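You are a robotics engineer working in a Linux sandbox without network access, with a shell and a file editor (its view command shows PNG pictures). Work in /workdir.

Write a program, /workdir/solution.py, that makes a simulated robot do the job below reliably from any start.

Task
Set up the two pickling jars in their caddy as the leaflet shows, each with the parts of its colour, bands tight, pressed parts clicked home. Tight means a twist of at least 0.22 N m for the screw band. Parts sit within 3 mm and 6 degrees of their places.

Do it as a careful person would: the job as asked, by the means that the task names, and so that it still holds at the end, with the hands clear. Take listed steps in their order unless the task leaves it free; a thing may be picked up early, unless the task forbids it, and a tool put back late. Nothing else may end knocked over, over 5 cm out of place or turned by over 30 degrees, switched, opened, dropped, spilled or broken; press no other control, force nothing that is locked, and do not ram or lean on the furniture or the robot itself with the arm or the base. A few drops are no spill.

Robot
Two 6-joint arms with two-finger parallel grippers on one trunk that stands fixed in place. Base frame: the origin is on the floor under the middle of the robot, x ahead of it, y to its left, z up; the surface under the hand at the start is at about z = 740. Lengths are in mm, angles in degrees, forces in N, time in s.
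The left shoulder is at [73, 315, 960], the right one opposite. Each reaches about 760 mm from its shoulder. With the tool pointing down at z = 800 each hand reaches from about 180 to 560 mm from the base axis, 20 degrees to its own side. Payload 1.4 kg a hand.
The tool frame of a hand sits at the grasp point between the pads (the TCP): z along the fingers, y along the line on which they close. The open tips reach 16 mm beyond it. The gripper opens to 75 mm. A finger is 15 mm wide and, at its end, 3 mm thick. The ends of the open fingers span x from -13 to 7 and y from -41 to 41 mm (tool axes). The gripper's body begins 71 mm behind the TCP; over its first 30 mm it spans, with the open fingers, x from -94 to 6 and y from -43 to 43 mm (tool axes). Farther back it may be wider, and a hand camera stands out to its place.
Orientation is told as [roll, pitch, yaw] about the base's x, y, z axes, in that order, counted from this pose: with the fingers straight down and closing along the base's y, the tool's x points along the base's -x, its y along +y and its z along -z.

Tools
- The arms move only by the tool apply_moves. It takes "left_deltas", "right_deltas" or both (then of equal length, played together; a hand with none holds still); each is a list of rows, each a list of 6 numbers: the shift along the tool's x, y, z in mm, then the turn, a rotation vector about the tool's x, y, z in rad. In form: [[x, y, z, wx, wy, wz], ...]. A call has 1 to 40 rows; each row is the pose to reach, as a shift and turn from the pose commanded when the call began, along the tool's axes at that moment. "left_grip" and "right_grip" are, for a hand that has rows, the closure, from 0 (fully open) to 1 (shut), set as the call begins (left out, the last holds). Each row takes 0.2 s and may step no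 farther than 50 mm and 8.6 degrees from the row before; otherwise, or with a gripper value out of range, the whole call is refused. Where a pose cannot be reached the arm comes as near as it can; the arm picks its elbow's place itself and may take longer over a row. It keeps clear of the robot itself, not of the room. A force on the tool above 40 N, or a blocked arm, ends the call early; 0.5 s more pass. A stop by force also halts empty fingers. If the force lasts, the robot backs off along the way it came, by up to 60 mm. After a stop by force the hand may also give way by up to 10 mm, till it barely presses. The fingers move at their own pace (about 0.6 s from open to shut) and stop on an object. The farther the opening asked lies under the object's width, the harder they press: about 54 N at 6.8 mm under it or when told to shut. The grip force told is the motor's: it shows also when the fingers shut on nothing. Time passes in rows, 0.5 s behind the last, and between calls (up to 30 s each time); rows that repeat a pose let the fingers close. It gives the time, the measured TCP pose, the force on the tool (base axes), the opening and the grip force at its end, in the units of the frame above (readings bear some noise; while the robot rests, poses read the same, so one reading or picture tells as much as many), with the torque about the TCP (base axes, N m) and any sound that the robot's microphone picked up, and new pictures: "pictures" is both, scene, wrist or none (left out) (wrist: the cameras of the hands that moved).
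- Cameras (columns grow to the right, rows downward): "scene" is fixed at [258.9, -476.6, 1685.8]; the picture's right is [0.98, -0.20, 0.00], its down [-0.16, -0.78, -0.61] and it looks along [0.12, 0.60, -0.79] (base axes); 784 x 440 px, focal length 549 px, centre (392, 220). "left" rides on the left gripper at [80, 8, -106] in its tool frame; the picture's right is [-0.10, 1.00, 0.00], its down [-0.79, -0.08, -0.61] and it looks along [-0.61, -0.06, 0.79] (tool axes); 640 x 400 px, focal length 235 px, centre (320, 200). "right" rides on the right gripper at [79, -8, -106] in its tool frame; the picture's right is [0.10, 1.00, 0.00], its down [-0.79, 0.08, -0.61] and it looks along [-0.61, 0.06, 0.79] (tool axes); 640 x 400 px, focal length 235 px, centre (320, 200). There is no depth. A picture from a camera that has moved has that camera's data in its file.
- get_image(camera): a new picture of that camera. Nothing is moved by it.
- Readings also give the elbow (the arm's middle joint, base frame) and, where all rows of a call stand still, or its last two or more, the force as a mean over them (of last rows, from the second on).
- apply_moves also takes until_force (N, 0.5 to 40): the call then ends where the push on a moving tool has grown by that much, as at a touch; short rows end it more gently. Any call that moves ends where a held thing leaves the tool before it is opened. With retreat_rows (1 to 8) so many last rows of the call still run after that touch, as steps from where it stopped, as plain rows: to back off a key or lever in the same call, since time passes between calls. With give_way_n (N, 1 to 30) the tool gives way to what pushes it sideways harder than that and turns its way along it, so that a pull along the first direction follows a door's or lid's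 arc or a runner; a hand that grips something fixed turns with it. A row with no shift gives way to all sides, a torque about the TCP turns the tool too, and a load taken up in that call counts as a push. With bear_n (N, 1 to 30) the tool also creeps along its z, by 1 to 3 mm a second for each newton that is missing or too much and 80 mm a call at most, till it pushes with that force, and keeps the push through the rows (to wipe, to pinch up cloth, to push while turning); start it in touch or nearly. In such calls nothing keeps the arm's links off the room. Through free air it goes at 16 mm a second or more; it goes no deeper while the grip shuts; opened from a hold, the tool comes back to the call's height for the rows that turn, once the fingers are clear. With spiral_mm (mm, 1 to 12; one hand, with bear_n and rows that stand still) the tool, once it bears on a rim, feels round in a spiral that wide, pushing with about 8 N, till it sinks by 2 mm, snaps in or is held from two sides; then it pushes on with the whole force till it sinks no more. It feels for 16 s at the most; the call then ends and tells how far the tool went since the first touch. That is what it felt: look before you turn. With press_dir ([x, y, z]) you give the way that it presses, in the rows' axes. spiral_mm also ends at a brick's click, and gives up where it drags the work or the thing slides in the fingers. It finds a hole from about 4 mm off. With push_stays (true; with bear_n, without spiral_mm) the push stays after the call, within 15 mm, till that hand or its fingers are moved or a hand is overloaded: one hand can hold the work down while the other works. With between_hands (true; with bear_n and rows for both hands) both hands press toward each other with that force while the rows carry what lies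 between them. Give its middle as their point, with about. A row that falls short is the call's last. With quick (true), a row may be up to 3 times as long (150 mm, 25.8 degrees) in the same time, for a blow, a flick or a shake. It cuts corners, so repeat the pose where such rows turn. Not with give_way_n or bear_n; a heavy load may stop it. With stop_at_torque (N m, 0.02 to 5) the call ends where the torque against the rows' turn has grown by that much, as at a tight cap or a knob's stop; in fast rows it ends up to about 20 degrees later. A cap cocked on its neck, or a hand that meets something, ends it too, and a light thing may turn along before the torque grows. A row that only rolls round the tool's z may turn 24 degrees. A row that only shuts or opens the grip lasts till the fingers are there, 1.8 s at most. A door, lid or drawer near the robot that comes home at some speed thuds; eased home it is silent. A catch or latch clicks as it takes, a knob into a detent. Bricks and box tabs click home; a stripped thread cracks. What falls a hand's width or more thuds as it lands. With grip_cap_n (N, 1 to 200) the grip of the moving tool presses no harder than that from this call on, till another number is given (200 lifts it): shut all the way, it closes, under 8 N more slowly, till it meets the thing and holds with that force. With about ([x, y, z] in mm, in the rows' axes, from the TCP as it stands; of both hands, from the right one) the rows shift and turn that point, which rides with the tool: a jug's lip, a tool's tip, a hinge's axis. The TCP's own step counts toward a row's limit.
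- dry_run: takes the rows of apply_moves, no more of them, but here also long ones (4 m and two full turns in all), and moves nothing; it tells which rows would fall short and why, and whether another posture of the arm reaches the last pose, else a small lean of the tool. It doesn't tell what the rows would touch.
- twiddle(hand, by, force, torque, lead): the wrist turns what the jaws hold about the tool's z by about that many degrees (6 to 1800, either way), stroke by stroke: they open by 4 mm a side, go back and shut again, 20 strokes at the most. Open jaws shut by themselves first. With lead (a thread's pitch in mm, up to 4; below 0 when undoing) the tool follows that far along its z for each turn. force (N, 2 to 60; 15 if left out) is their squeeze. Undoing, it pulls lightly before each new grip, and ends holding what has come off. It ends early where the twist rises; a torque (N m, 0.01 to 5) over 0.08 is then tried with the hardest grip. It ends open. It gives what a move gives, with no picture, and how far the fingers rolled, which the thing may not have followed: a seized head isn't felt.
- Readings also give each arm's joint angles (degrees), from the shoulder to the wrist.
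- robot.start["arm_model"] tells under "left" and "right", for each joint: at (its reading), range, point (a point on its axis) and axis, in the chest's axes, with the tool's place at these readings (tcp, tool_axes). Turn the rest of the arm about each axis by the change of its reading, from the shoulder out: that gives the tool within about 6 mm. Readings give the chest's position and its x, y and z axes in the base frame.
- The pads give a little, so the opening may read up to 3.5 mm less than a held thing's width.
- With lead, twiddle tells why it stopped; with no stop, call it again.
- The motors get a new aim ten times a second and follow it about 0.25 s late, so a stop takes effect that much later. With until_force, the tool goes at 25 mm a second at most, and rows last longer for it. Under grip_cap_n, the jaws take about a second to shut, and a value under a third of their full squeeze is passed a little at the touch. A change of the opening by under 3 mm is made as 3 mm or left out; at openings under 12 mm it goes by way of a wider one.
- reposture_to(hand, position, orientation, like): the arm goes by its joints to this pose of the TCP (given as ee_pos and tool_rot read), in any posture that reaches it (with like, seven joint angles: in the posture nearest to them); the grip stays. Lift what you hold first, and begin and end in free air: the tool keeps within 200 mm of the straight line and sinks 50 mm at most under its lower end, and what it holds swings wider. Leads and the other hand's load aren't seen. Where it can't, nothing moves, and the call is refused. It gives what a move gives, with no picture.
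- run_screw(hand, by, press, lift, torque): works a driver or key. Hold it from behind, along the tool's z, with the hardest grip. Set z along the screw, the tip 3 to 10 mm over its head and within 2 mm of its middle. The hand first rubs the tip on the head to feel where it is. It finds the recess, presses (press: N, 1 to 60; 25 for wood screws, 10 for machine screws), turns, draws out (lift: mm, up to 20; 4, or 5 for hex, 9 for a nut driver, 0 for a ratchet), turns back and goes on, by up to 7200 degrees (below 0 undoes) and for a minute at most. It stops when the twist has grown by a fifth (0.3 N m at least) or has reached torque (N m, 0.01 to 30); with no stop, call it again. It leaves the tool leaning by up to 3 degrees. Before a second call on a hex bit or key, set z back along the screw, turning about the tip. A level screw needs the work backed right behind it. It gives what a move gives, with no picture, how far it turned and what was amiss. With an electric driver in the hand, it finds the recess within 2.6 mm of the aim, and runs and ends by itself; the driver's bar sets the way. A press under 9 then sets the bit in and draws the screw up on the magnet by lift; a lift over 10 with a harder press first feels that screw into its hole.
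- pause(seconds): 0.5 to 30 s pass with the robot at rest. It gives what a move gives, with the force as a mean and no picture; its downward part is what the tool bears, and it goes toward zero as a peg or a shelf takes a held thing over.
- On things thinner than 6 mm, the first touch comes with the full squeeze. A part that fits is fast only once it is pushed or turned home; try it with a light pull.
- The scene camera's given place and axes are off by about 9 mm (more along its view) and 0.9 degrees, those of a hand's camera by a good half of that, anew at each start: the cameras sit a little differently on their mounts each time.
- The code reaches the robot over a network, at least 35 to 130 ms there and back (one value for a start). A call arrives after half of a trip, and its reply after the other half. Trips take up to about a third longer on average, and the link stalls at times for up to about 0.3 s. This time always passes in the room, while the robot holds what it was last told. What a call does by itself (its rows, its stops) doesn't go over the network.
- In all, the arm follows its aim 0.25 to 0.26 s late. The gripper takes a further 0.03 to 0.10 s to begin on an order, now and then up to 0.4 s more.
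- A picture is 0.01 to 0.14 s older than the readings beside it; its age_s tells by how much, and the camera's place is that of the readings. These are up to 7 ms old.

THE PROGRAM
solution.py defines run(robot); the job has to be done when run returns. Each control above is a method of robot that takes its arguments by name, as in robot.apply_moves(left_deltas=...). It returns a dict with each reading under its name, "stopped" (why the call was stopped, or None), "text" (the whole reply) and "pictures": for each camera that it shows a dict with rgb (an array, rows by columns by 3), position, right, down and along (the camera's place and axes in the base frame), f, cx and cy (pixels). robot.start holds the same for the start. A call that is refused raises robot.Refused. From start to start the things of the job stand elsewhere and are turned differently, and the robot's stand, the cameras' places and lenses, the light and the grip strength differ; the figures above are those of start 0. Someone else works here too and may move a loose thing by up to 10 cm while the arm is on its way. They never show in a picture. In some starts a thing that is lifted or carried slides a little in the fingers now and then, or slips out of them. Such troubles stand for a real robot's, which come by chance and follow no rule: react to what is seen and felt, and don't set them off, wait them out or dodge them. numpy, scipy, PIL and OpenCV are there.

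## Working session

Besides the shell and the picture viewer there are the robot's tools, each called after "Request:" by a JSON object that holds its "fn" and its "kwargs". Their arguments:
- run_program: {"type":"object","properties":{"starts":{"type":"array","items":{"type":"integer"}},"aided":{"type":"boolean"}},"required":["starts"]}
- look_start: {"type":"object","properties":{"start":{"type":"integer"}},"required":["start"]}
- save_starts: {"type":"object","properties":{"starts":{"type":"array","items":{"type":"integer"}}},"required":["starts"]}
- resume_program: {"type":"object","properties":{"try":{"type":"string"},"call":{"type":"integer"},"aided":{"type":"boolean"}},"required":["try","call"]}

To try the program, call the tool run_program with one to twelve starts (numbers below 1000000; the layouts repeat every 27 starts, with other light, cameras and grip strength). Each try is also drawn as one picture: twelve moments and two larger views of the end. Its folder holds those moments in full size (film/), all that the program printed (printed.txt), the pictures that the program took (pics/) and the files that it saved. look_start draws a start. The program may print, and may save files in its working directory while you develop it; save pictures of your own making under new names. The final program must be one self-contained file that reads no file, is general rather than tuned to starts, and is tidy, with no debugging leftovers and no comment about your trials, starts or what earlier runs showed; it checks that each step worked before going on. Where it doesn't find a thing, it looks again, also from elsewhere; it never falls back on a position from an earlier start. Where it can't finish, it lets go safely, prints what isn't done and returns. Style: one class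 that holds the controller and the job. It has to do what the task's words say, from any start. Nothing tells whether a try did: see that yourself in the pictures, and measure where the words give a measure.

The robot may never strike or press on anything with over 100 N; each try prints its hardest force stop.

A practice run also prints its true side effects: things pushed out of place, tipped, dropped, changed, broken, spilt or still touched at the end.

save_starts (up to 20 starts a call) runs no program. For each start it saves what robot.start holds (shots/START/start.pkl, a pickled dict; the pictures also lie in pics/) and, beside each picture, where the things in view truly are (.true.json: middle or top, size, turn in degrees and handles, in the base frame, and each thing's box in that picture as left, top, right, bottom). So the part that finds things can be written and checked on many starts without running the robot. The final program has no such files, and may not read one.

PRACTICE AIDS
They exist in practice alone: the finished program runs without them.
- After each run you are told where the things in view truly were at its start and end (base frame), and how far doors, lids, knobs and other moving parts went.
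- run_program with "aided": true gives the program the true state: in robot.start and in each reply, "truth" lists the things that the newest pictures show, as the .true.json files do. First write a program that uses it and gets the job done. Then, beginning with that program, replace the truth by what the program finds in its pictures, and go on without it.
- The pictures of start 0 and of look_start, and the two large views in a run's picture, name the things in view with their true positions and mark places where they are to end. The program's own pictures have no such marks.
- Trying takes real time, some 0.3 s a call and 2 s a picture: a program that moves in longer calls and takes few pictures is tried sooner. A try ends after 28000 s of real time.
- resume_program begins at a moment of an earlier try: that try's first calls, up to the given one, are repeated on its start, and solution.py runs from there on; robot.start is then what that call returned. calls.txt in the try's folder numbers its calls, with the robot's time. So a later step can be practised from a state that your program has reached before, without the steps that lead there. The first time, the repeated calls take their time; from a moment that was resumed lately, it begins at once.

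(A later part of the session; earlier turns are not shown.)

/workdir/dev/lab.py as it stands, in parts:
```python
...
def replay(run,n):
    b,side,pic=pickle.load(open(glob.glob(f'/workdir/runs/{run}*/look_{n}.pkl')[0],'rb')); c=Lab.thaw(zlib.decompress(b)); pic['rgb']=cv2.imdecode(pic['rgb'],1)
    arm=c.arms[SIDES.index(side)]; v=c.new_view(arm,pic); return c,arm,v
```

View /workdir/v/a.png

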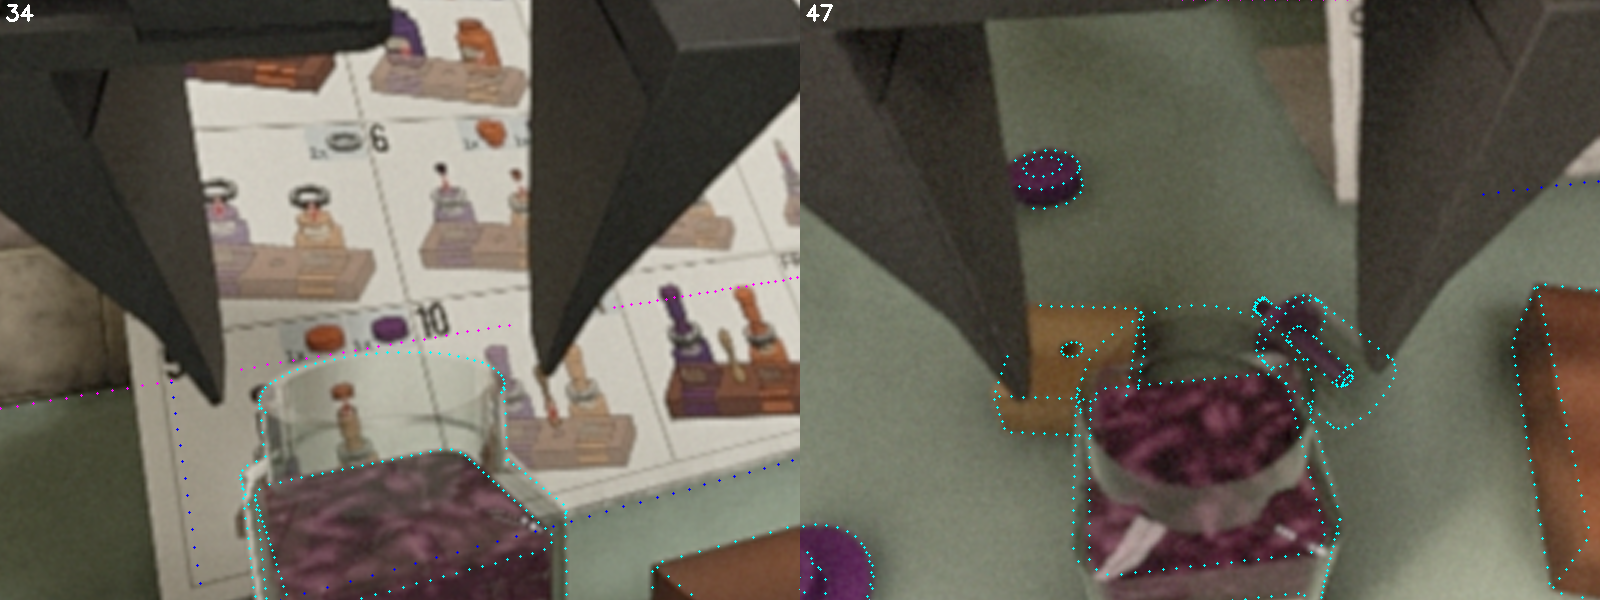

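```bash
cd /workdir; sed -i 's#runs/{run}\*/look_#runs/{run}/look_#' dev/lab.py; grep -n -E 'MISHAP|LOST|FOUND|plan|heard' runs/024_start2/log.txt | sed -n '26,48p' | cut -c1-170;  grep -E 'MISHAP|LOST|FOUND|plan|heard|look' runs/024_start2/log.txt | tail -62 | head -24 | cut -c1-200
```

```text
78:MISHAP [195] p.jar: the fingers missed it ['pick', 'g', 'close_on']
81: plan p.jar left cost 0.0 [418. 447. 845.] yaw 10 lean -10 -> seat [472. 275. 855.] yaw -9 lean -10 (0.1s)
84:MISHAP [210] p.jar: the fingers missed it ['pick', 'g', 'close_on']
88: plan o.jar right cost 5.7 [ 412. -217.  845.] yaw 51 lean -15 -> RELAY [437.  19. 845.] yaw 21 lean -15 (10.0s)
92:   look 223: p.jar!(36,1.00,0.12) o.jar(286,0.98,0.60) LOST p.jar [420. 448. 740.]
93: plan o.jar right cost 5.5 held -> RELAY [436.  19. 843.] yaw 21 lean -14 (10.5s)
105: plan o.jar left cost 0.4 [438.  22. 845.] yaw -11 lean -10 -> seat [453. 142. 855.] yaw -69 lean -10 (0.1s)
108:MISHAP [251] o.jar: the fingers missed it ['pick', 'g', 'close_on']
111: plan o.jar left cost 0.4 [437.  22. 845.] yaw -11 lean -10 -> seat [452. 142. 855.] yaw -69 lean -10 (0.1s)
114:MISHAP [266] o.jar: the fingers missed it ['pick', 'g', 'close_on']
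117: plan o.jar left cost 0.4 [437.  22. 845.] yaw -11 lean -10 -> seat [452. 142. 855.] yaw -69 lean -10 (0.1s)
120:MISHAP [279] o.jar: the fingers missed it ['pick', 'g', 'close_on']
123: plan o.jar left cost 0.4 [437.  21. 845.] yaw -11 lean -10 -> seat [452. 142. 855.] yaw -69 lean -10 (0.1s)
126:MISHAP [294] o.jar: the fingers missed it ['pick', 'g', 'close_on']
129: plan o.jar left cost 0.4 [437.  21. 845.] yaw -11 lean -10 -> seat [452. 142. 855.] yaw -69 lean -10 (0.1s)
132:MISHAP [308] o.jar: the fingers missed it ['pick', 'g', 'close_on']
135: plan o.jar left cost 0.4 [436.  21. 845.] yaw -11 lean -10 -> seat [451. 142. 854.] yaw -69 lean -10 (0.1s)
138:MISHAP [323] o.jar: the fingers missed it ['pick', 'g', 'close_on']
141: plan o.jar left cost 0.4 [436.  21. 845.] yaw -11 lean -10 -> seat [451. 142. 854.] yaw -69 lean -10 (0.1s)
144:MISHAP [337] o.jar: the fingers missed it ['pick', 'g', 'close_on']
147: plan o.jar left cost 0.4 [436.  21. 845.] yaw -11 lean -10 -> seat [451. 142. 854.] yaw -69 lean -10 (0.1s)
150:MISHAP [352] o.jar: the fingers missed it ['pick', 'g', 'close_on']
153: plan o.jar left cost 0.4 [436.  21. 845.] yaw -11 lean -10 -> seat [451. 142. 854.] yaw -69 lean -10 (0.1s)
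   look 401: o.jar(322,0.95,0.48) o.cap!(18,0.00,0.06)
MISHAP [407] o.jar: the fingers missed it ['pick', 'g', 'close_on']
 plan o.jar left cost 0.4 [436.  21. 845.] yaw -11 lean -10 -> seat [451. 142. 854.] yaw -69 lean -10 (0.1s)
   look 414: o.cap!(28,0.52,0.33)
   look 416: o.jar(321,0.95,0.51) o.cap!(20,0.00,0.11)
MISHAP [420] o.jar: the fingers missed it ['pick', 'g', 'close_on']
 plan .tamper left cost 0.5 [274. 224. 851.] yaw -60 lean -10 -> seat [460. 207. 849.] yaw -24 lean -10 (0.1s)
   look 423: o.jar!(80,0.81,0.11) o.cap!(14,0.23,0.36) .tamper!(132,0.16,0.16) .holder!(106,0.46,0.16)
   look 424: o.jar!(78,0.94,0.14) o.cap!(13,0.23,0.33) .tamper!(132,0.13,0.23) .holder!(106,0.49,0.06)
MISHAP [424] .tamper: it isn't seen where it was ['pick', 'sight']
 plan .tamper left cost 0.5 [274. 224. 851.] yaw -60 lean -10 -> seat [461. 209. 849.] yaw -24 lean -10 (0.1s)
   look 431: o.jar!(74,0.95,0.09) .tamper!(130,0.14,0.08) .holder!(107,0.46,0.04)
   look 432: o.jar!(72,0.91,0.09) .tamper!(130,0.14,0.07) .holder!(107,0.49,0.04)
MISHAP [432] .tamper: it isn't seen where it was ['pick', 'sight']
 plan .tamper left cost 0.5 [274. 224. 851.] yaw -60 lean -15 -> seat [460. 209. 850.] yaw -24 lean -15 (0.1s)
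   look 439: o.jar!(72,0.76,0.09) o.lid!(31,0.00,0.13) .tamper!(133,0.14,0.09) .holder!(105,0.50,0.02)
   look 440: o.jar!(69,0.79,0.14) o.lid!(31,0.00,0.20) .tamper!(133,0.17,0.12) .holder!(105,0.50,0.01)
MISHAP [440] .tamper: it isn't seen where it was ['pick', 'sight']
 plan .tamper left cost 0.4 [274. 224. 851.] yaw -60 lean -15 -> seat [460. 209. 850.] yaw -24 lean -15 (0.1s)
   look 447: o.jar!(69,0.73,0.09) o.lid!(30,0.00,0.20) .tamper!(138,0.15,0.10) .holder!(105,0.51,0.03)
   look 448: o.jar!(69,0.75,0.09) o.lid!(30,0.00,0.10) .tamper!(138,0.15,0.07) .holder!(105,0.50,0.02)
MISHAP [448] .tamper: it isn't seen where it was ['pick', 'sight']
 plan .tamper left cost 0.4 [274. 224. 851.] yaw -60 lean -15 -> seat [459. 209. 850.] yaw -24 lean -15 (0.1s)
   look 455: o.jar!(66,0.72,0.08) o.lid!(28,0.00,0.00) .tamper!(133,0.14,0.11) .holder!(105,0.50,0.05)
```

View /workdir/runs/024_start2/film.png

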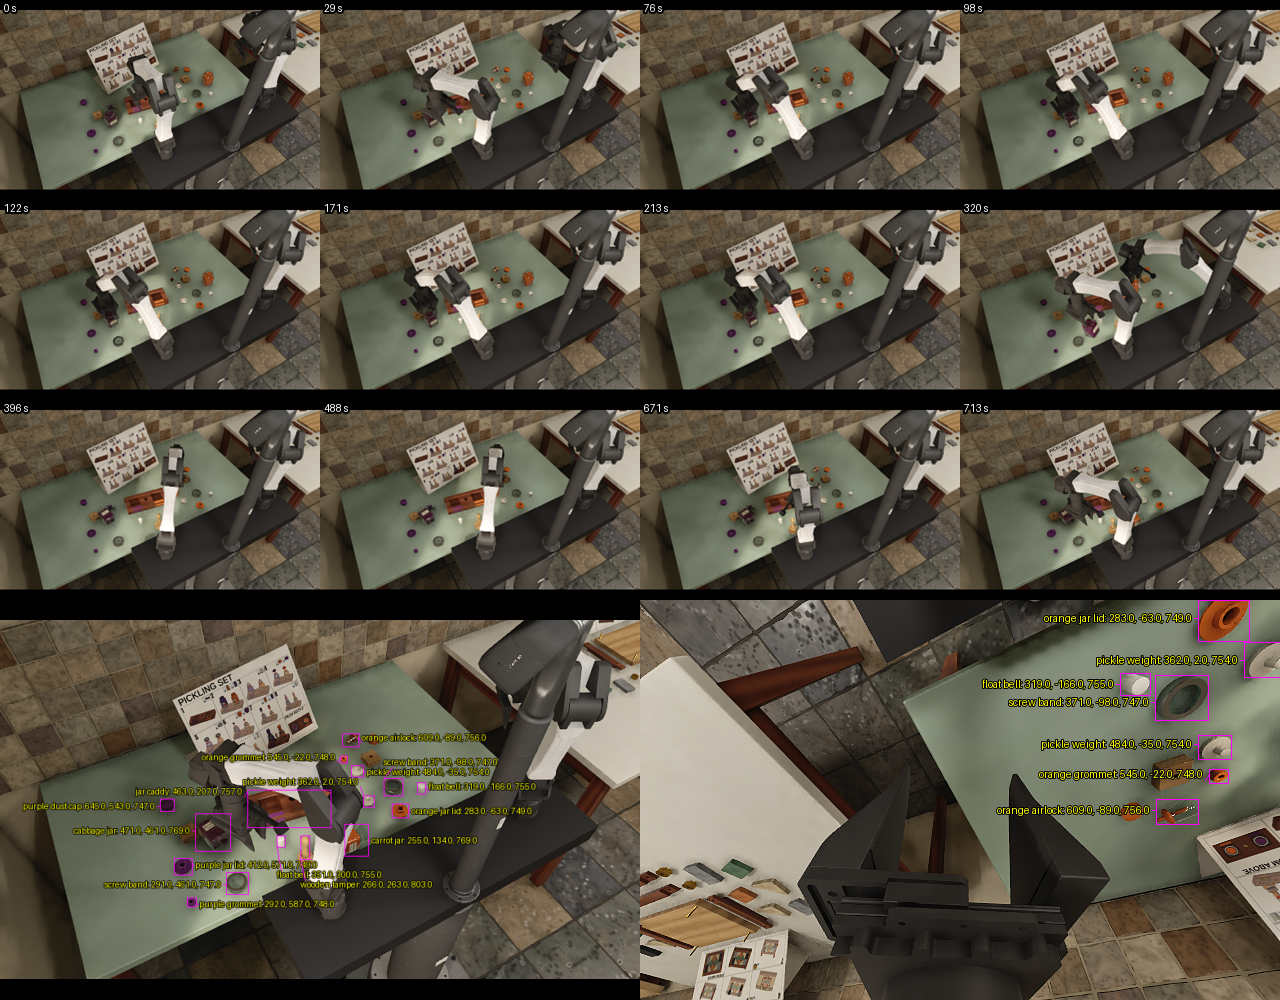

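```bash
cd /workdir; ls; wc -l src/*.py; cat src/a_head.py src/b_shapes.py src/c_vision.py
```

```text
build.sh
dev
pics
runs
shots
solution.py
src
start0
v
  177 src/a_head.py
  161 src/b_shapes.py
  234 src/c_vision.py
   64 src/d_hand.py
  436 src/e_model.py
  188 src/f_move.py
   93 src/g_plan.py
  239 src/h_work.py
  150 src/i_job.py
 1742 total
"""Sets up the two pickling jars in their caddy, step by step as the leaflet shows.

One Kalman filter holds the pose of every thing together with the errors of both arms and their
cameras; each hand picture updates it by fitting the outlines of the things' shapes to the edges.
Grasps, places to hand things over and paths are searched anew from that model before each move.
The arms are soft, so a push is commanded as the joint offsets that yield the wanted force.
Lengths are in mm, angles in rad unless they are given to np.radians, forces in N.
"""
from itertools import product
from types import SimpleNamespace

import cv2
import numpy as np
from scipy.spatial.transform import Rotation

cv2.setNumThreads(1)

TABLE = 740.0
TRUNK = np.array([135.0, 420.0, 1000.0])
UP = np.array([0.0, 0.0, 1.0])
DOWN = np.diag([-1.0, 1.0, -1.0])


class Record(SimpleNamespace):
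    """Named values; a record equals only itself."""

    __eq__, __ne__, __hash__ = object.__eq__, object.__ne__, object.__hash__


# ---------------------------------------------------------------- poses

def frame(p=(0, 0, 0), R=np.eye(3)):
    p, R = np.asarray(p, float), np.asarray(R, float)
    T = np.zeros(np.broadcast_shapes(p.shape[:-1], R.shape[:-2]) + (4, 4))
    T[..., :3, :3], T[..., :3, 3], T[..., 3, 3] = R, p, 1
    return T


def spin(axis, angle):
    c, s = np.cos(angle), np.sin(angle)
    i, j = (axis + 1) % 3, (axis + 2) % 3
    R = np.zeros(np.shape(angle) + (3, 3))
    R[..., axis, axis], R[..., i, i], R[..., j, j], R[..., i, j], R[..., j, i] = 1, c, c, -s, s
    return R


def inverse(T):
    R = np.swapaxes(T[..., :3, :3], -1, -2)
    return frame(-(R @ T[..., :3, 3:])[..., 0], R)


def apply(T, points):
    return points @ np.swapaxes(T[..., :3, :3], -1, -2) + T[..., None, :3, 3]


def step_to_pose(step):
    return frame(step[..., :3], Rotation.from_rotvec(step[..., 3:]).as_matrix())


def pose_to_step(T):
    return np.concatenate([T[..., :3, 3], Rotation.from_matrix(T[..., :3, :3]).as_rotvec()], -1)


def adjoint(T):
    R = T[:3, :3]
    return np.block([[R, np.cross(T[:3, 3], R.T).T], [np.zeros((3, 3)), R]])


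def heading(v):
    return np.arctan2(v[..., 1], v[..., 0])


def wrapped(angle):
    return (angle + np.pi) % (2 * np.pi) - np.pi


def length(v):
    return np.linalg.norm(v, axis=-1)


def ramp(x, low, high):
    return np.clip((x - low) / (high - low), 0, 1)


def doubt(shift, turn):
    """Covariance of a pose from its spreads in mm and degrees."""
    return np.diag(np.r_[np.broadcast_to(shift, 3), np.radians(np.broadcast_to(turn, 3))] ** 2)


# ---------------------------------------------------------------- arms

JOINTS = [0, 1, 3, 4, 5, 6]
AXES = [2, 1, 1, 1, 0, 2]
REST = np.radians([0, 0, 90, 90, 90, 0])
STIFFNESS = np.array([80.0, 80.0, 80.0, 10.0, 10.0, 10.0])
FRICTION = np.radians([0.19, 0.6, 0.41, 0.3, 0.36, 0.34])
# Spread of the joints' reading errors: offset, drift, play under load, flex per N m, backlash.
JOINT_DOUBT = np.radians([[1.5, 1.5, 1.5, 4.0, 2.0, 2.0],
                          [0.07, 0.04, 0.05, 0.12, 0.12, 0.1],
                          [0.0, 0.0, 0.0, 0.4, 0.25, 0.0],
                          [0.03, 0.05, 0.15, 0.6, 0.4, 0.0],
                          [0.15, 0.03, 0.03, 0.05, 0.08, 0.1]])


def arm_geometry(model, chest):
    """Joint centres, signs and limits, with the angles counted from the posture REST."""
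    points = np.array(model["point"])[JOINTS] + chest
    axes = np.array(model["axis"])[JOINTS]
    tcp = np.array(model["tcp"]) + chest
    back = REST - np.radians(model["at"])[JOINTS]
    for i in range(6):
        R = Rotation.from_rotvec(axes[i] * back[i]).as_matrix()
        points[i + 1:] = (points[i + 1:] - points[i]) @ R.T + points[i]
        axes[i + 1:] = axes[i + 1:] @ R.T
        tcp = R @ (tcp - points[i]) + points[i]
    points = points.round()
    points[4] = points[5] = points[5, 0], points[5, 1], points[4, 2]
    sign = np.sign(axes[range(6), AXES])
    limits = np.sort(sign[:, None] * (np.radians(model["range"])[JOINTS] - REST[:, None]), axis=1)
    limits[2:4, 0] = np.radians([-64, -165])
    return Record(points=points, tcp=tcp, sign=sign, limits=limits)


def links(geometry, q):
    """Poses of the six joints and of the tool."""
    T, poses = np.eye(4), []
    for i, offset in enumerate(np.diff(geometry.points, axis=0, prepend=0)):
        T = T @ frame(offset, spin(AXES[i], q[..., i]))
        poses.append(T)
    return np.stack(poses + [T @ frame(geometry.tcp - geometry.points[5], DOWN)], axis=-3)


def tool_at(geometry, q):
    return links(geometry, q)[..., 6, :, :]


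def joints_for(geometry, T):
    """Inverse kinematics; a pose out of reach yields a straight elbow, beyond that joint's limit."""
    R = T[..., :3, :3] @ DOWN
    wrist = T[..., :3, 3] - R @ (geometry.tcp - geometry.points[5]) - geometry.points[0]
    swing = heading(wrist)
    M = spin(2, -swing) @ R
    lean = np.arctan2(M[..., 0, 2], M[..., 2, 2])
    stub, upper, fore, drop = np.diff(geometry.points[:5], axis=0) @ [1, 0, 1j]
    reach = length(wrist[..., :2]) + 1j * wrist[..., 2] - stub - drop * np.exp(-1j * lean)
    cosine = (abs(reach) ** 2 - abs(upper) ** 2 - abs(fore) ** 2) / (2 * abs(upper * fore))
    elbow = np.arccos(np.clip(cosine, -1, 1)) + np.angle(fore / upper)
    shoulder = np.angle((upper + fore * np.exp(-1j * elbow)) / reach)
    elbow = np.where(cosine < 1, elbow, -np.pi)
    return np.stack([swing, shoulder, elbow, wrapped(lean - shoulder - elbow),
                     -np.arcsin(np.clip(M[..., 1, 2], -1, 1)), np.arctan2(M[..., 1, 0], M[..., 1, 1])], -1)


def joint_axes(poses):
    return np.stack([poses[..., i, :3, axis] for i, axis in enumerate(AXES)], axis=-2)


def torques(poses, point, force):
    """Joint torques (N m) of a force that acts at a point of the last link."""
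    lever = (point[..., None, :] - poses[..., :6, :3, 3]) / 1000
    return (np.cross(lever, np.asarray(force)[..., None, :]) * joint_axes(poses)).sum(-1)


def gravity_torques(poses):
    P = poses[..., :3, 3]
    hand = (poses[..., 6, :, :] @ [-44, 0, -100, 1])[..., :3]
    centres = [(P[..., i, :] + P[..., i + 1, :]) / 2 for i in (1, 2, 3)] + [P[..., 5, :], hand]
    return sum(torques(poses, centre, -9.81 * mass * UP) * (np.arange(6) <= i + 1)
               for i, (centre, mass) in enumerate(zip(centres, (1.4, 1.0, 0.45, 0.4, 0.7))))


def error_terms(geometry, q, load, slack):
    """What each row of JOINT_DOUBT is multiplied by, at a posture and a load on the tool."""
    poses = links(geometry, q)
    torque = gravity_torques(poses) + torques(poses, poses[..., 6, :3, 3], load)
    return np.stack(np.broadcast_arrays(1.0, 1.0, np.tanh(torque / 0.1), torque, slack), axis=-2)


# ---------------------------------------------------------------- shapes

def solid(profile, core=(0, 0), at=(0, 0), hole=False):
    """A rectangle of half sizes core, grown by the radius that the profile gives for each height."""
    r, z = np.array(profile, float).T
    return Record(r=r, z=z, rising=z + 1e-4 * np.arange(len(z)), core=np.array(core, float),
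                  at=np.array(at, float), hole=hole)


def ring(s, i, count=24):
    angle = (np.arange(count) + 0.5) * 2 * np.pi / count
    way = np.c_[np.cos(angle), np.sin(angle)]
    return np.c_[s.at + s.core * np.sign(way) + s.r[i] * way, np.full(count, s.z[i])]


def patches(solids):
    """Convex pieces that add to a silhouette, or cut from it, as pairs of corners and value."""
    return [(np.vstack([ring(s, i), ring(s, min(i + 1, len(s.r) - 1))]), int(not s.hole))
            for s in solids for i in range(max(len(s.r) - 1, 1))]


def finger_patches(opening):
    points = np.vstack([FINGER, [[7, 64, -68], [-90, 38, -62]]]) + [0, opening / 2 - 37.5, 0]
    return [(piece * [1, side, 1], 1) for piece in (points[1:6], points[[0, 1, 5, 6, 7]]) for side in (-1, 1)]


def shape(solids, lines=(), tinted=None, glass=(), clear_above=-1, **rest):
    """Opaque solids, lines drawn on them, the part that shows the thing's colour, and glass round them."""
    hull = glass or [s for s in solids if not s.hole]
    height = max(s.z[-1] for s in hull)
    radius = max(length(s.core) + s.r.max() for s in hull)
    return Record(solids=solids, lines=[np.array(line, float) for line in lines], glass=glass, hull=hull, clear_above=clear_above,
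                  tinted=patches(tinted or [s for s in solids if not s.hole]), height=height, radius=radius,
                  middle=UP * height / 2, bound=np.hypot(radius, height / 2), **rest)


def rectangle(centre, u, v):
    return [np.add(centre, np.multiply(u, a) + np.multiply(v, b))
            for a, b in ((-1, -1), (1, -1), (1, 1), (-1, 1), (-1, -1))]


POCKETS = {"purple": -68.0, "orange": 68.0}
TAG_Y = -43.7
LABEL = np.array([0, -29.1, 49.0])
LEAFLET = np.array([[0, 207.5, 0], [0, -207.5, 0], [153, -207.5, 250], [153, 207.5, 250]])
FINGER = np.array([[6, 62.6, -52], [6, 45.4, -11.6], [5.6, 40.7, 16.1], [5.6, 38, 16.1],
                   [-7.4, 37.6, 14.6], [-47, 39.5, -31]])

SHAPES = {
    "caddy": shape(
        [solid([(0, 0), (0, 34)], (125, 55)), solid([(10.4, 10), (10.4, 34)], hole=True)]
        + [solid([(2, 10), (2, 32), (4, 34)], (28, 28), (x, 0), hole=True) for x in POCKETS.values()],
        [rectangle((x, TAG_Y, 34), (28.4, 0, 0), (0, 6.9, 0)) for x in POCKETS.values()], turns=2),
    "jar": shape(
        [solid([(5.5, 4), (5.5, 73.3)], (20.7, 20.7))], [rectangle(LABEL, (21, 0, 0), (0, 0, 12))],
        glass=[solid([(8.5, 0), (8.5, 79)], (20.5, 20.5)), solid([(25, 79), (25, 102)])], clear_above=65, turns=4),
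    "weight": shape([solid([(18.8, 0), (20, 2), (20, 8.7), (6.8, 8.7), (6.8, 25.6), (4.8, 27.5)])], turns=0),
    "lid": shape([solid([(19.5, 0), (21, 4.8), (25, 4.8), (25, 7.3), (11.9, 7.3), (11.9, 18)]),
                  solid([(7, -1), (7, 16), (8.2, 18)], hole=True)], turns=0),
    "band": shape([solid([(29, 0), (29, 12.7), (28, 15)]),
                   solid([(25.5, -1), (25.5, 13), (20.3, 13), (20.3, 15)], hole=True)],
                  tinted=[solid([(29, 13), (28, 15)]), solid([(20.3, 14)], hole=True)], turns=0),
    "grommet": shape([solid([(5.4, 0), (7, 2), (7, 8), (11, 8), (11, 17)]),
                      solid([(3.7, -1), (3.7, 16), (4.7, 17)], hole=True)], turns=0),
    "airlock": shape([solid([(2.4, 0), (3.4, 1), (3.4, 13), (7.3, 13), (16.5, 18.3), (16.5, 21.9),
                             (4.1, 21.9), (4.1, 50.3), (2.5, 52)])],
                     glass=[solid([(3.4, 0), (3.4, 18.3)]), solid([(16.5, 18.3), (16.5, 60)])], turns=0),
    "bell": shape([solid([(11, 0), (11, 28.8), (6, 30)])], turns=0),
    "cap": shape([solid([(19.5, 0), (19.5, 12.4), (10, 14)])], turns=0),
    "tamper": shape([solid([(10, 0), (10, 32), (6.9, 46), (6.9, 70), (11, 81), (11, 98), (7, 104)])], turns=0),
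< truncated lines 294-338 >
...e creases of solids and along their limbs as seen from eye."""
    points, tangents = [], []
    segments = [pair for line in lines for pair in zip(line[:-1], line[1:])]
    for s in solids:
        for i, (r, z) in enumerate(zip(s.r, s.z)):
            if z >= 0 and s.core.any():
                for k, side in product((0, 1), (-1, 1)):
                    along, across = np.eye(3)[k], np.eye(3)[1 - k]
                    middle = np.r_[s.at, z] + side * (s.core[1 - k] + r) * across
                    segments.append((middle - s.core[k] * along, middle + s.core[k] * along))
            if z >= 0 and r > 2:
                points.append(ring(s, i, 4 * int(np.clip(1.6 * r / spacing, 1 if s.core.any() else 3, 18))))
                outward = points[-1][:, :2] - s.at
                tangents.append(np.cross(UP, np.c_[outward - s.core * np.sign(outward), np.zeros(len(outward))]))
            if s.hole or i == 0 or z - s.z[i - 1] < 2.5:
                continue
            if s.core.any():
                sideways = np.array([-eye[1], eye[0]]) / (length(eye[:2]) + 1e-6)
                ways = [sideways, -sideways] if r else np.array(list(product((-1, 1), (-1, 1))))
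            else:
                slope = (r - s.r[i - 1]) / (z - s.z[i - 1])
                cosine = (r + slope * (eye[2] - z)) / (length(eye[:2]) + 1e-6)
                angles = heading(eye) + np.arccos(cosine) * np.array([-1, 1]) if abs(cosine) < 1 else []
                ways = [np.array([np.cos(angle), np.sin(angle)]) for angle in angles]
            segments += [[np.r_[s.core * np.sign(way) + s.r[j] * way, s.z[j]] for j in (i - 1, i)] for way in ways]
    for start, end in segments:
        count = int(np.clip(length(end - start) / spacing, 1, 40))
        points.append(start + (np.arange(count)[:, None] + 0.5) / count * (end - start))
        tangents.append(np.tile(end - start, (count, 1)))
    tangents = np.vstack(tangents)
    return np.vstack(points), tangents / length(tangents)[:, None]


RAY = np.r_[0.6, 1.2, 2:12:1.5, 12:60:3, 60:260:10]


def hidden(form, points, eye):
    """Which points the shape hides from eye, both given in its own frame."""
    way = (eye - points) / length(eye - points)[:, None]
    nearest = ((form.middle - points) * way).sum(1)
    passing = (length(points + nearest[:, None] * way - form.middle) < form.bound) & (nearest > -form.bound)
    steps = np.maximum(nearest[passing] - form.bound, 0)[:, None] + RAY[RAY < 2 * form.bound]
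    result = np.zeros(len(points), bool)
    result[passing] = inside(form.solids, points[passing, None] + steps[..., None] * way[passing, None]).any(1)
    return result


# ---------------------------------------------------------------- pictures

# How far a pixel is of a colour, from its log red/green, log blue/green and log brightness,
# each counted from that of the table.
TINTS = {
    "table": lambda r, b, l: ramp(r, 0.06, 0.03) * ramp(b, 0.15, 0.08),
    "purple": lambda r, b, l: ramp(np.minimum(r, b), 0.1, 0.4),
    "orange": lambda r, b, l: ramp(np.minimum(r - 0.1, -b), 0.15, 0.45),
    "carrot": lambda r, b, l: ramp(r, 0.15, 0.35) * ramp(b, -0.05, -0.2),
    "cabbage": lambda r, b, l: ramp(r, 0.1, 0.3) * ramp(b, -0.05, 0.1),
    "brown": lambda r, b, l: ramp(r, 0.25, 0.45),
    "wood": lambda r, b, l: ramp(r, 0.1, 0.22) * ramp(r, 0.55, 0.45) * ramp(b, -0.1, -0.22),
    "white": lambda r, b, l: ramp(r, 0.02, 0.06) * ramp(r, 0.28, 0.2) * ramp(b, -0.15, -0.08) * ramp(l, -0.7, -0.4),
    "dark": lambda r, b, l: ramp(l, -0.6, -1.0) * ramp(r, 0.0, 0.05) * ramp(r, 0.4, 0.3),
    "metal": lambda r, b, l: ramp(r, 0.03, 0.11) * ramp(r, 0.45, 0.35) * ramp(abs(b), 0.3, 0.2),
}


def develop(view, green):
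    """Gives a view its colour ratios, counted from the table's colour nearby; returns the table's mean colour."""
    logs = np.log(cv2.GaussianBlur(view.rgb.astype(np.float32), (0, 0), 0.7) + 4)
    ratios = np.dstack([logs[..., 0] - logs[..., 1], logs[..., 2] - logs[..., 1], logs.mean(2)])
    lit = ~view.mask & (view.rgb[..., 1] > 35)
    greenest = min(np.percentile(ratios[..., 0] + ~lit, 3), green[0] + 0.05)
    table = lit & (ratios[..., 0] < greenest + 0.05) & (abs(ratios[..., 1] - green[1]) < 0.2)
    if table.sum() > 4000:
        green = np.median(ratios[table], axis=0)
    ratios -= green
    for _ in range(3):
        table = lit & (ratios[..., 0] < 0.035) & (abs(ratios[..., 1]) < 0.2)
        small = cv2.resize(np.dstack([ratios * table[..., None], table]).astype(np.float32), None,
                           fx=0.125, fy=0.125, interpolation=cv2.INTER_AREA)
        small = cv2.GaussianBlur(small, (0, 0), 2.5)
        ratios -= cv2.resize(small[..., :3] / (small[..., 3:] + 0.1), table.shape[::-1])
    view.ratios, view.tints = ratios.astype(np.float16), {}
    return green


def tint(view, colour):
    if colour not in view.tints:
        share = TINTS[colour](*np.moveaxis(view.ratios.astype(np.float32), 2, 0))
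        view.tints[colour] = np.uint8(255 * share)
    return view.tints[colour]


def project(view, P):
    return P[..., :2] / np.maximum(P[..., 2:], 5) * view.f + view.centre


def sample(image, uv):
    """Interpolated values at pixels given as rows x columns x 2; zero outside the image."""
    return cv2.remap(image, uv.astype(np.float32), None, cv2.INTER_LINEAR).astype(np.float32)


def in_sight(view, P, masked=True):
    """Which points, given in the camera's frame, lie in the picture and not behind the gripper."""
    uv = project(view, P)
    size = np.array(view.mask.shape[::-1])
    column, row = np.moveaxis(np.clip(uv, 0, size - 1).astype(int), -1, 0)
    return (P[..., 2] > 20) & ((uv > 4) & (uv < size - 5)).all(-1) & ~(view.mask[row, column] & masked)


def silhouette(view, pieces, A):
    """The pixels that convex pieces cover when their pose in the camera's frame is A."""
    image = np.zeros(view.mask.shape, np.uint8)
    for points, value in pieces:
        P = apply(A, points)
        if P[:, 2].max() > 20:
            uv = np.clip(project(view, P), -2000, 2000)
            outward = uv - uv.mean(0)
            hull = cv2.convexHull(np.int32(16 * uv - 8 * outward / (length(outward)[:, None] + 0.5)))
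            cv2.fillConvexPoly(image, hull, value, shift=4)
    return image


def grown(image, pixels):
    return cv2.dilate(np.uint8(image), np.ones((2 * pixels + 1,) * 2, np.uint8)) > 0


def gripper_mask(view, tool, opening):
    """The pixels that the gripper covers when its pose in the camera's frame is tool."""
    body = np.array(list(product((7, -94), (-45, 45), (-62, -100))) + list(product((-15,), (-35, 35), (-150,))))
    return grown(silhouette(view, finger_patches(opening) + [(body, 1)], tool), 3)


def pixel_rates(view, A, points, tangents):
    """Pixels and normals of outline points, and how far along the normals a step of the pose moves them."""
    P = apply(A, points)
    uv = project(view, P)
    along = project(view, P + 0.1 * tangents @ A[:3, :3].T) - uv
    normal = along[:, ::-1] * [1, -1] / (length(along)[:, None] + 1e-9)
    rate = np.c_[normal, -(normal * P[:, :2]).sum(1) / P[:, 2]] * view.f / P[:, 2:] @ A[:3, :3]
    return uv, normal, np.c_[rate, np.cross(points, rate)]


def colour_steps(share, uv, inward, reach):
    """Offsets along inward to where a colour begins, and how clearly it does."""
    offsets = np.arange(-reach, reach + 0.1, 0.5)
    profile = sample(share, uv[:, None] + np.arange(-reach - 3, reach + 3.1, 0.5)[:, None] * inward[:, None]) / 255
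    total = np.cumsum(profile, axis=1)
    rise = (total[:, 12:] - 2 * total[:, 6:-6] + total[:, :-12]) / 6
    best = (rise * np.exp(-0.5 * (offsets / reach) ** 2)).argmax(1)
    return offsets[best] + 0.25, ramp(rise[np.arange(len(best)), best], 0.15, 0.6)


def edge_steps(view, uv, normal, reach):
    """Offsets along normal to the nearest edge, and how clear it is."""
    offsets = np.arange(-reach - 1.5, reach + 1.6, 0.5)
    line = uv[:, None] + offsets[:, None] * normal[:, None]
    along = (normal[:, ::-1] * [1, -1])[:, None]
    profile = np.sqrt(sum(sample(view.rgb, line + k * along) for k in (-1, 0, 1)) / 3 + 2)
    slope = profile[:, 4:] + profile[:, 3:-1] - profile[:, 1:-3] - profile[:, :-4]
    grey = slope.mean(-1, keepdims=True)
    strength = np.sqrt(grey[..., 0] ** 2 + 4 * ((slope - grey) ** 2).mean(-1)) / 2
    before, here, after, offsets = strength[:, :-2], strength[:, 1:-1], strength[:, 2:], offsets[3:-3]
    score = ((here >= before) & (here >= after)) * np.minimum(here, 1.5) * np.exp(-0.5 * (offsets / (0.6 * reach)) ** 2)
    best = np.arange(len(uv)), score.argmax(1)
    fine = (before - after)[best] / np.minimum((before - 2 * here + after)[best], -1e-6) / 4
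    return offsets[best[1]] + np.clip(fine, -0.25, 0.25), (score[best] > 0) * ramp(here[best], 0.25, 0.85)


def sides(view, pieces, A, points, tangents):
    """For outline points, the sign of the normal that leads into the silhouette; zero off its border."""
    uv, normal, _ = pixel_rates(view, A, points, tangents)
    cover = sample(255 * silhouette(view, pieces, A), uv[:, None] + [[1.5], [-1.5]] * normal[:, None])
    return np.round((cover[:, 0] - cover[:, 1]) / 255)


def edges(view, form, A):
    """Points and tangents of the edges that a shape may show; glass shows its silhouette alone."""
    eye = inverse(A)[:3, 3]
    spacing = 3.5 * length(eye - form.middle) / view.f
    points, tangents = outline(form.solids, form.lines, eye, spacing)
    if form.glass:
        more, along = outline(form.glass, [], eye, spacing)
        border = sides(view, patches(form.glass), A, more, along) != 0
        return np.vstack([points, more[border]]), np.vstack([tangents, along[border]])
    return points, tangents


def fit(view, form, colour, A, expected, covariance, visible):
    """Fits a shape to the picture, from the pose A on and held toward the expected one.

    Gives the pose, the quadratic form of its fit there, the share of the outline that lies on
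    edges and the share that has the right colour inside; None if too little of it is in sight.
    """
    points = np.vstack([piece for piece, _ in form.tinted])[::7]
    points = points[in_sight(view, apply(A, points), False)]
    if len(points) == 0:
        return None
    rates = pixel_rates(view, A, points, np.cross(points - form.middle, inverse(A)[:3, 3]) / 1e4)[2]
    reach = min(3 * np.sqrt((rates @ covariance * rates).sum(1).mean()), 16)
    reaches = [round(r) for r in (reach, reach * 0.6, reach * 0.35, 3.0) if 3 <= r <= reach] + [2.0, 1.5, 1.5]
    for turn, reach in enumerate(reaches):
        if turn == 0 or reach == 2:
            points, tangents = edges(view, form, A)
            seen = visible(points, A)
            if seen.sum() < 12:
                return None
            points, tangents = points[seen], tangents[seen]
            side = sides(view, form.tinted, A, points, tangents) * (points[:, 2] > form.clear_above)
        uv, normal, rates = pixel_rates(view, A, points, tangents)
        if reach > 2:
            offsets, clear = colour_steps(tint(view, colour), uv, side[:, None] * normal, reach)
            offsets = offsets * side
        else:
            offsets, clear = edge_steps(view, uv, normal, reach)
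        done, step = pose_to_step(inverse(expected) @ A), np.zeros(6)
        for scale in (reach, reach / 2, reach / 3):
            weight = clear / (1 + ((offsets - rates @ step) / scale) ** 2) / (0.4 * reach) ** 2
            H, b = rates.T * weight @ rates, rates.T @ (weight * offsets)
            step = covariance @ np.linalg.solve(np.eye(6) + H @ covariance, b + H @ done) - done
        A = A @ step_to_pose(step)
    inner = (uv + 2 * side[:, None] * normal)[side != 0]
    coloured = sample(tint(view, colour), inner[None]).mean() / 255 if len(inner) > 5 else 1.0
    support = np.mean(clear * (abs(offsets - rates @ step) < 0.8))
    damping = np.linalg.inv(np.eye(6) + H @ doubt(0.1 + length(A[:3, 3]) / 1200, 0.3 + 20 / form.bound))
    return Record(A=A, H=damping @ H, b=damping @ (b - H @ step), count=len(points), coloured=coloured,
                  support=support, good=support > 0.35 + 0.6 * max(0.5 - coloured, 0))


def misfit(fitted, expected, covariance):
    """How unlikely a fit is, in squared spreads, for a pose that was expected with this covariance."""
    offset = pose_to_step(inverse(fitted.A) @ expected)
    pull = fitted.b - fitted.H @ offset
    cost = offset @ fitted.H @ offset - 2 * fitted.b @ offset
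    return cost - pull @ covariance @ np.linalg.solve(np.eye(6) + fitted.H @ covariance, pull)


def on_plane(view, camera, uv, height):
    way = camera[:3, :3] @ np.r_[(uv - view.centre) / view.f, 1]
    return camera[:3, 3] + way * (height - camera[2, 3]) / min(way[2], -1e-3)


def sightings(view, camera, form, colour, stances, ignored):
    """Poses on the table at which a shape, in one of its stances, covers a patch of its colour."""
    patches = np.uint8((tint(view, colour) > 127) & ~ignored)
    count, labels, boxes, centres = cv2.connectedComponentsWithStats(patches)
    found = []
    for label in range(1, count):
        left, top, width, height, area = boxes[label]
        height_of_middle = TABLE + apply(stances[0], form.middle[None])[0, 2]
        spot = on_plane(view, camera, centres[label], height_of_middle)
        size = 2 * form.bound * view.f / max(apply(inverse(camera), spot[None])[0, 2], 20)
        if area < 25 or length(spot - camera[:3, 3]) > 750 or not 0.3 * size < np.hypot(width, height) < 2.4 * size:
            continue
        corner = np.maximum([left, top] - np.int32(size / 2), 0)
        window = np.s_[corner[1]:top + height + int(size / 2), corner[0]:left + width + int(size / 2)]
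        part = Record(f=view.f, centre=view.centre - corner, mask=ignored[window])
        patch, tried = labels[window] == label, []
        if tint(view, "table")[window][grown(patch, 5) & ~grown(patch, 2)].mean() < 60:
            continue
        for stance in stances:
            place = spot * [1, 1, 0] + TABLE * UP
            for _ in range(3):
                pose = frame(place) @ stance
                whole = silhouette(part, form.tinted, inverse(camera) @ pose) > 0
                cover = whole & ~part.mask
                if not cover.any():
                    break
                middle = np.argwhere(cover).mean(0)[::-1]
                place = place + spot - on_plane(part, camera, middle, height_of_middle)
            else:
                hit = (cover & patch).sum()
                overlap = hit / (cover.sum() + area - hit)
                framed = in_sight(view, apply(inverse(camera) @ pose, corners(form)), False)
                shown = cover.sum() / whole.sum() * framed.mean()
                tried.append(Record(view=view, camera=camera, pose=pose, overlap=overlap, shown=shown, area=area))
        best = max(tried, key=lambda t: t.overlap, default=None)
        if best and best.overlap > 0.3 and best.shown > 0.5:
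            found.append(best)
    return found
```

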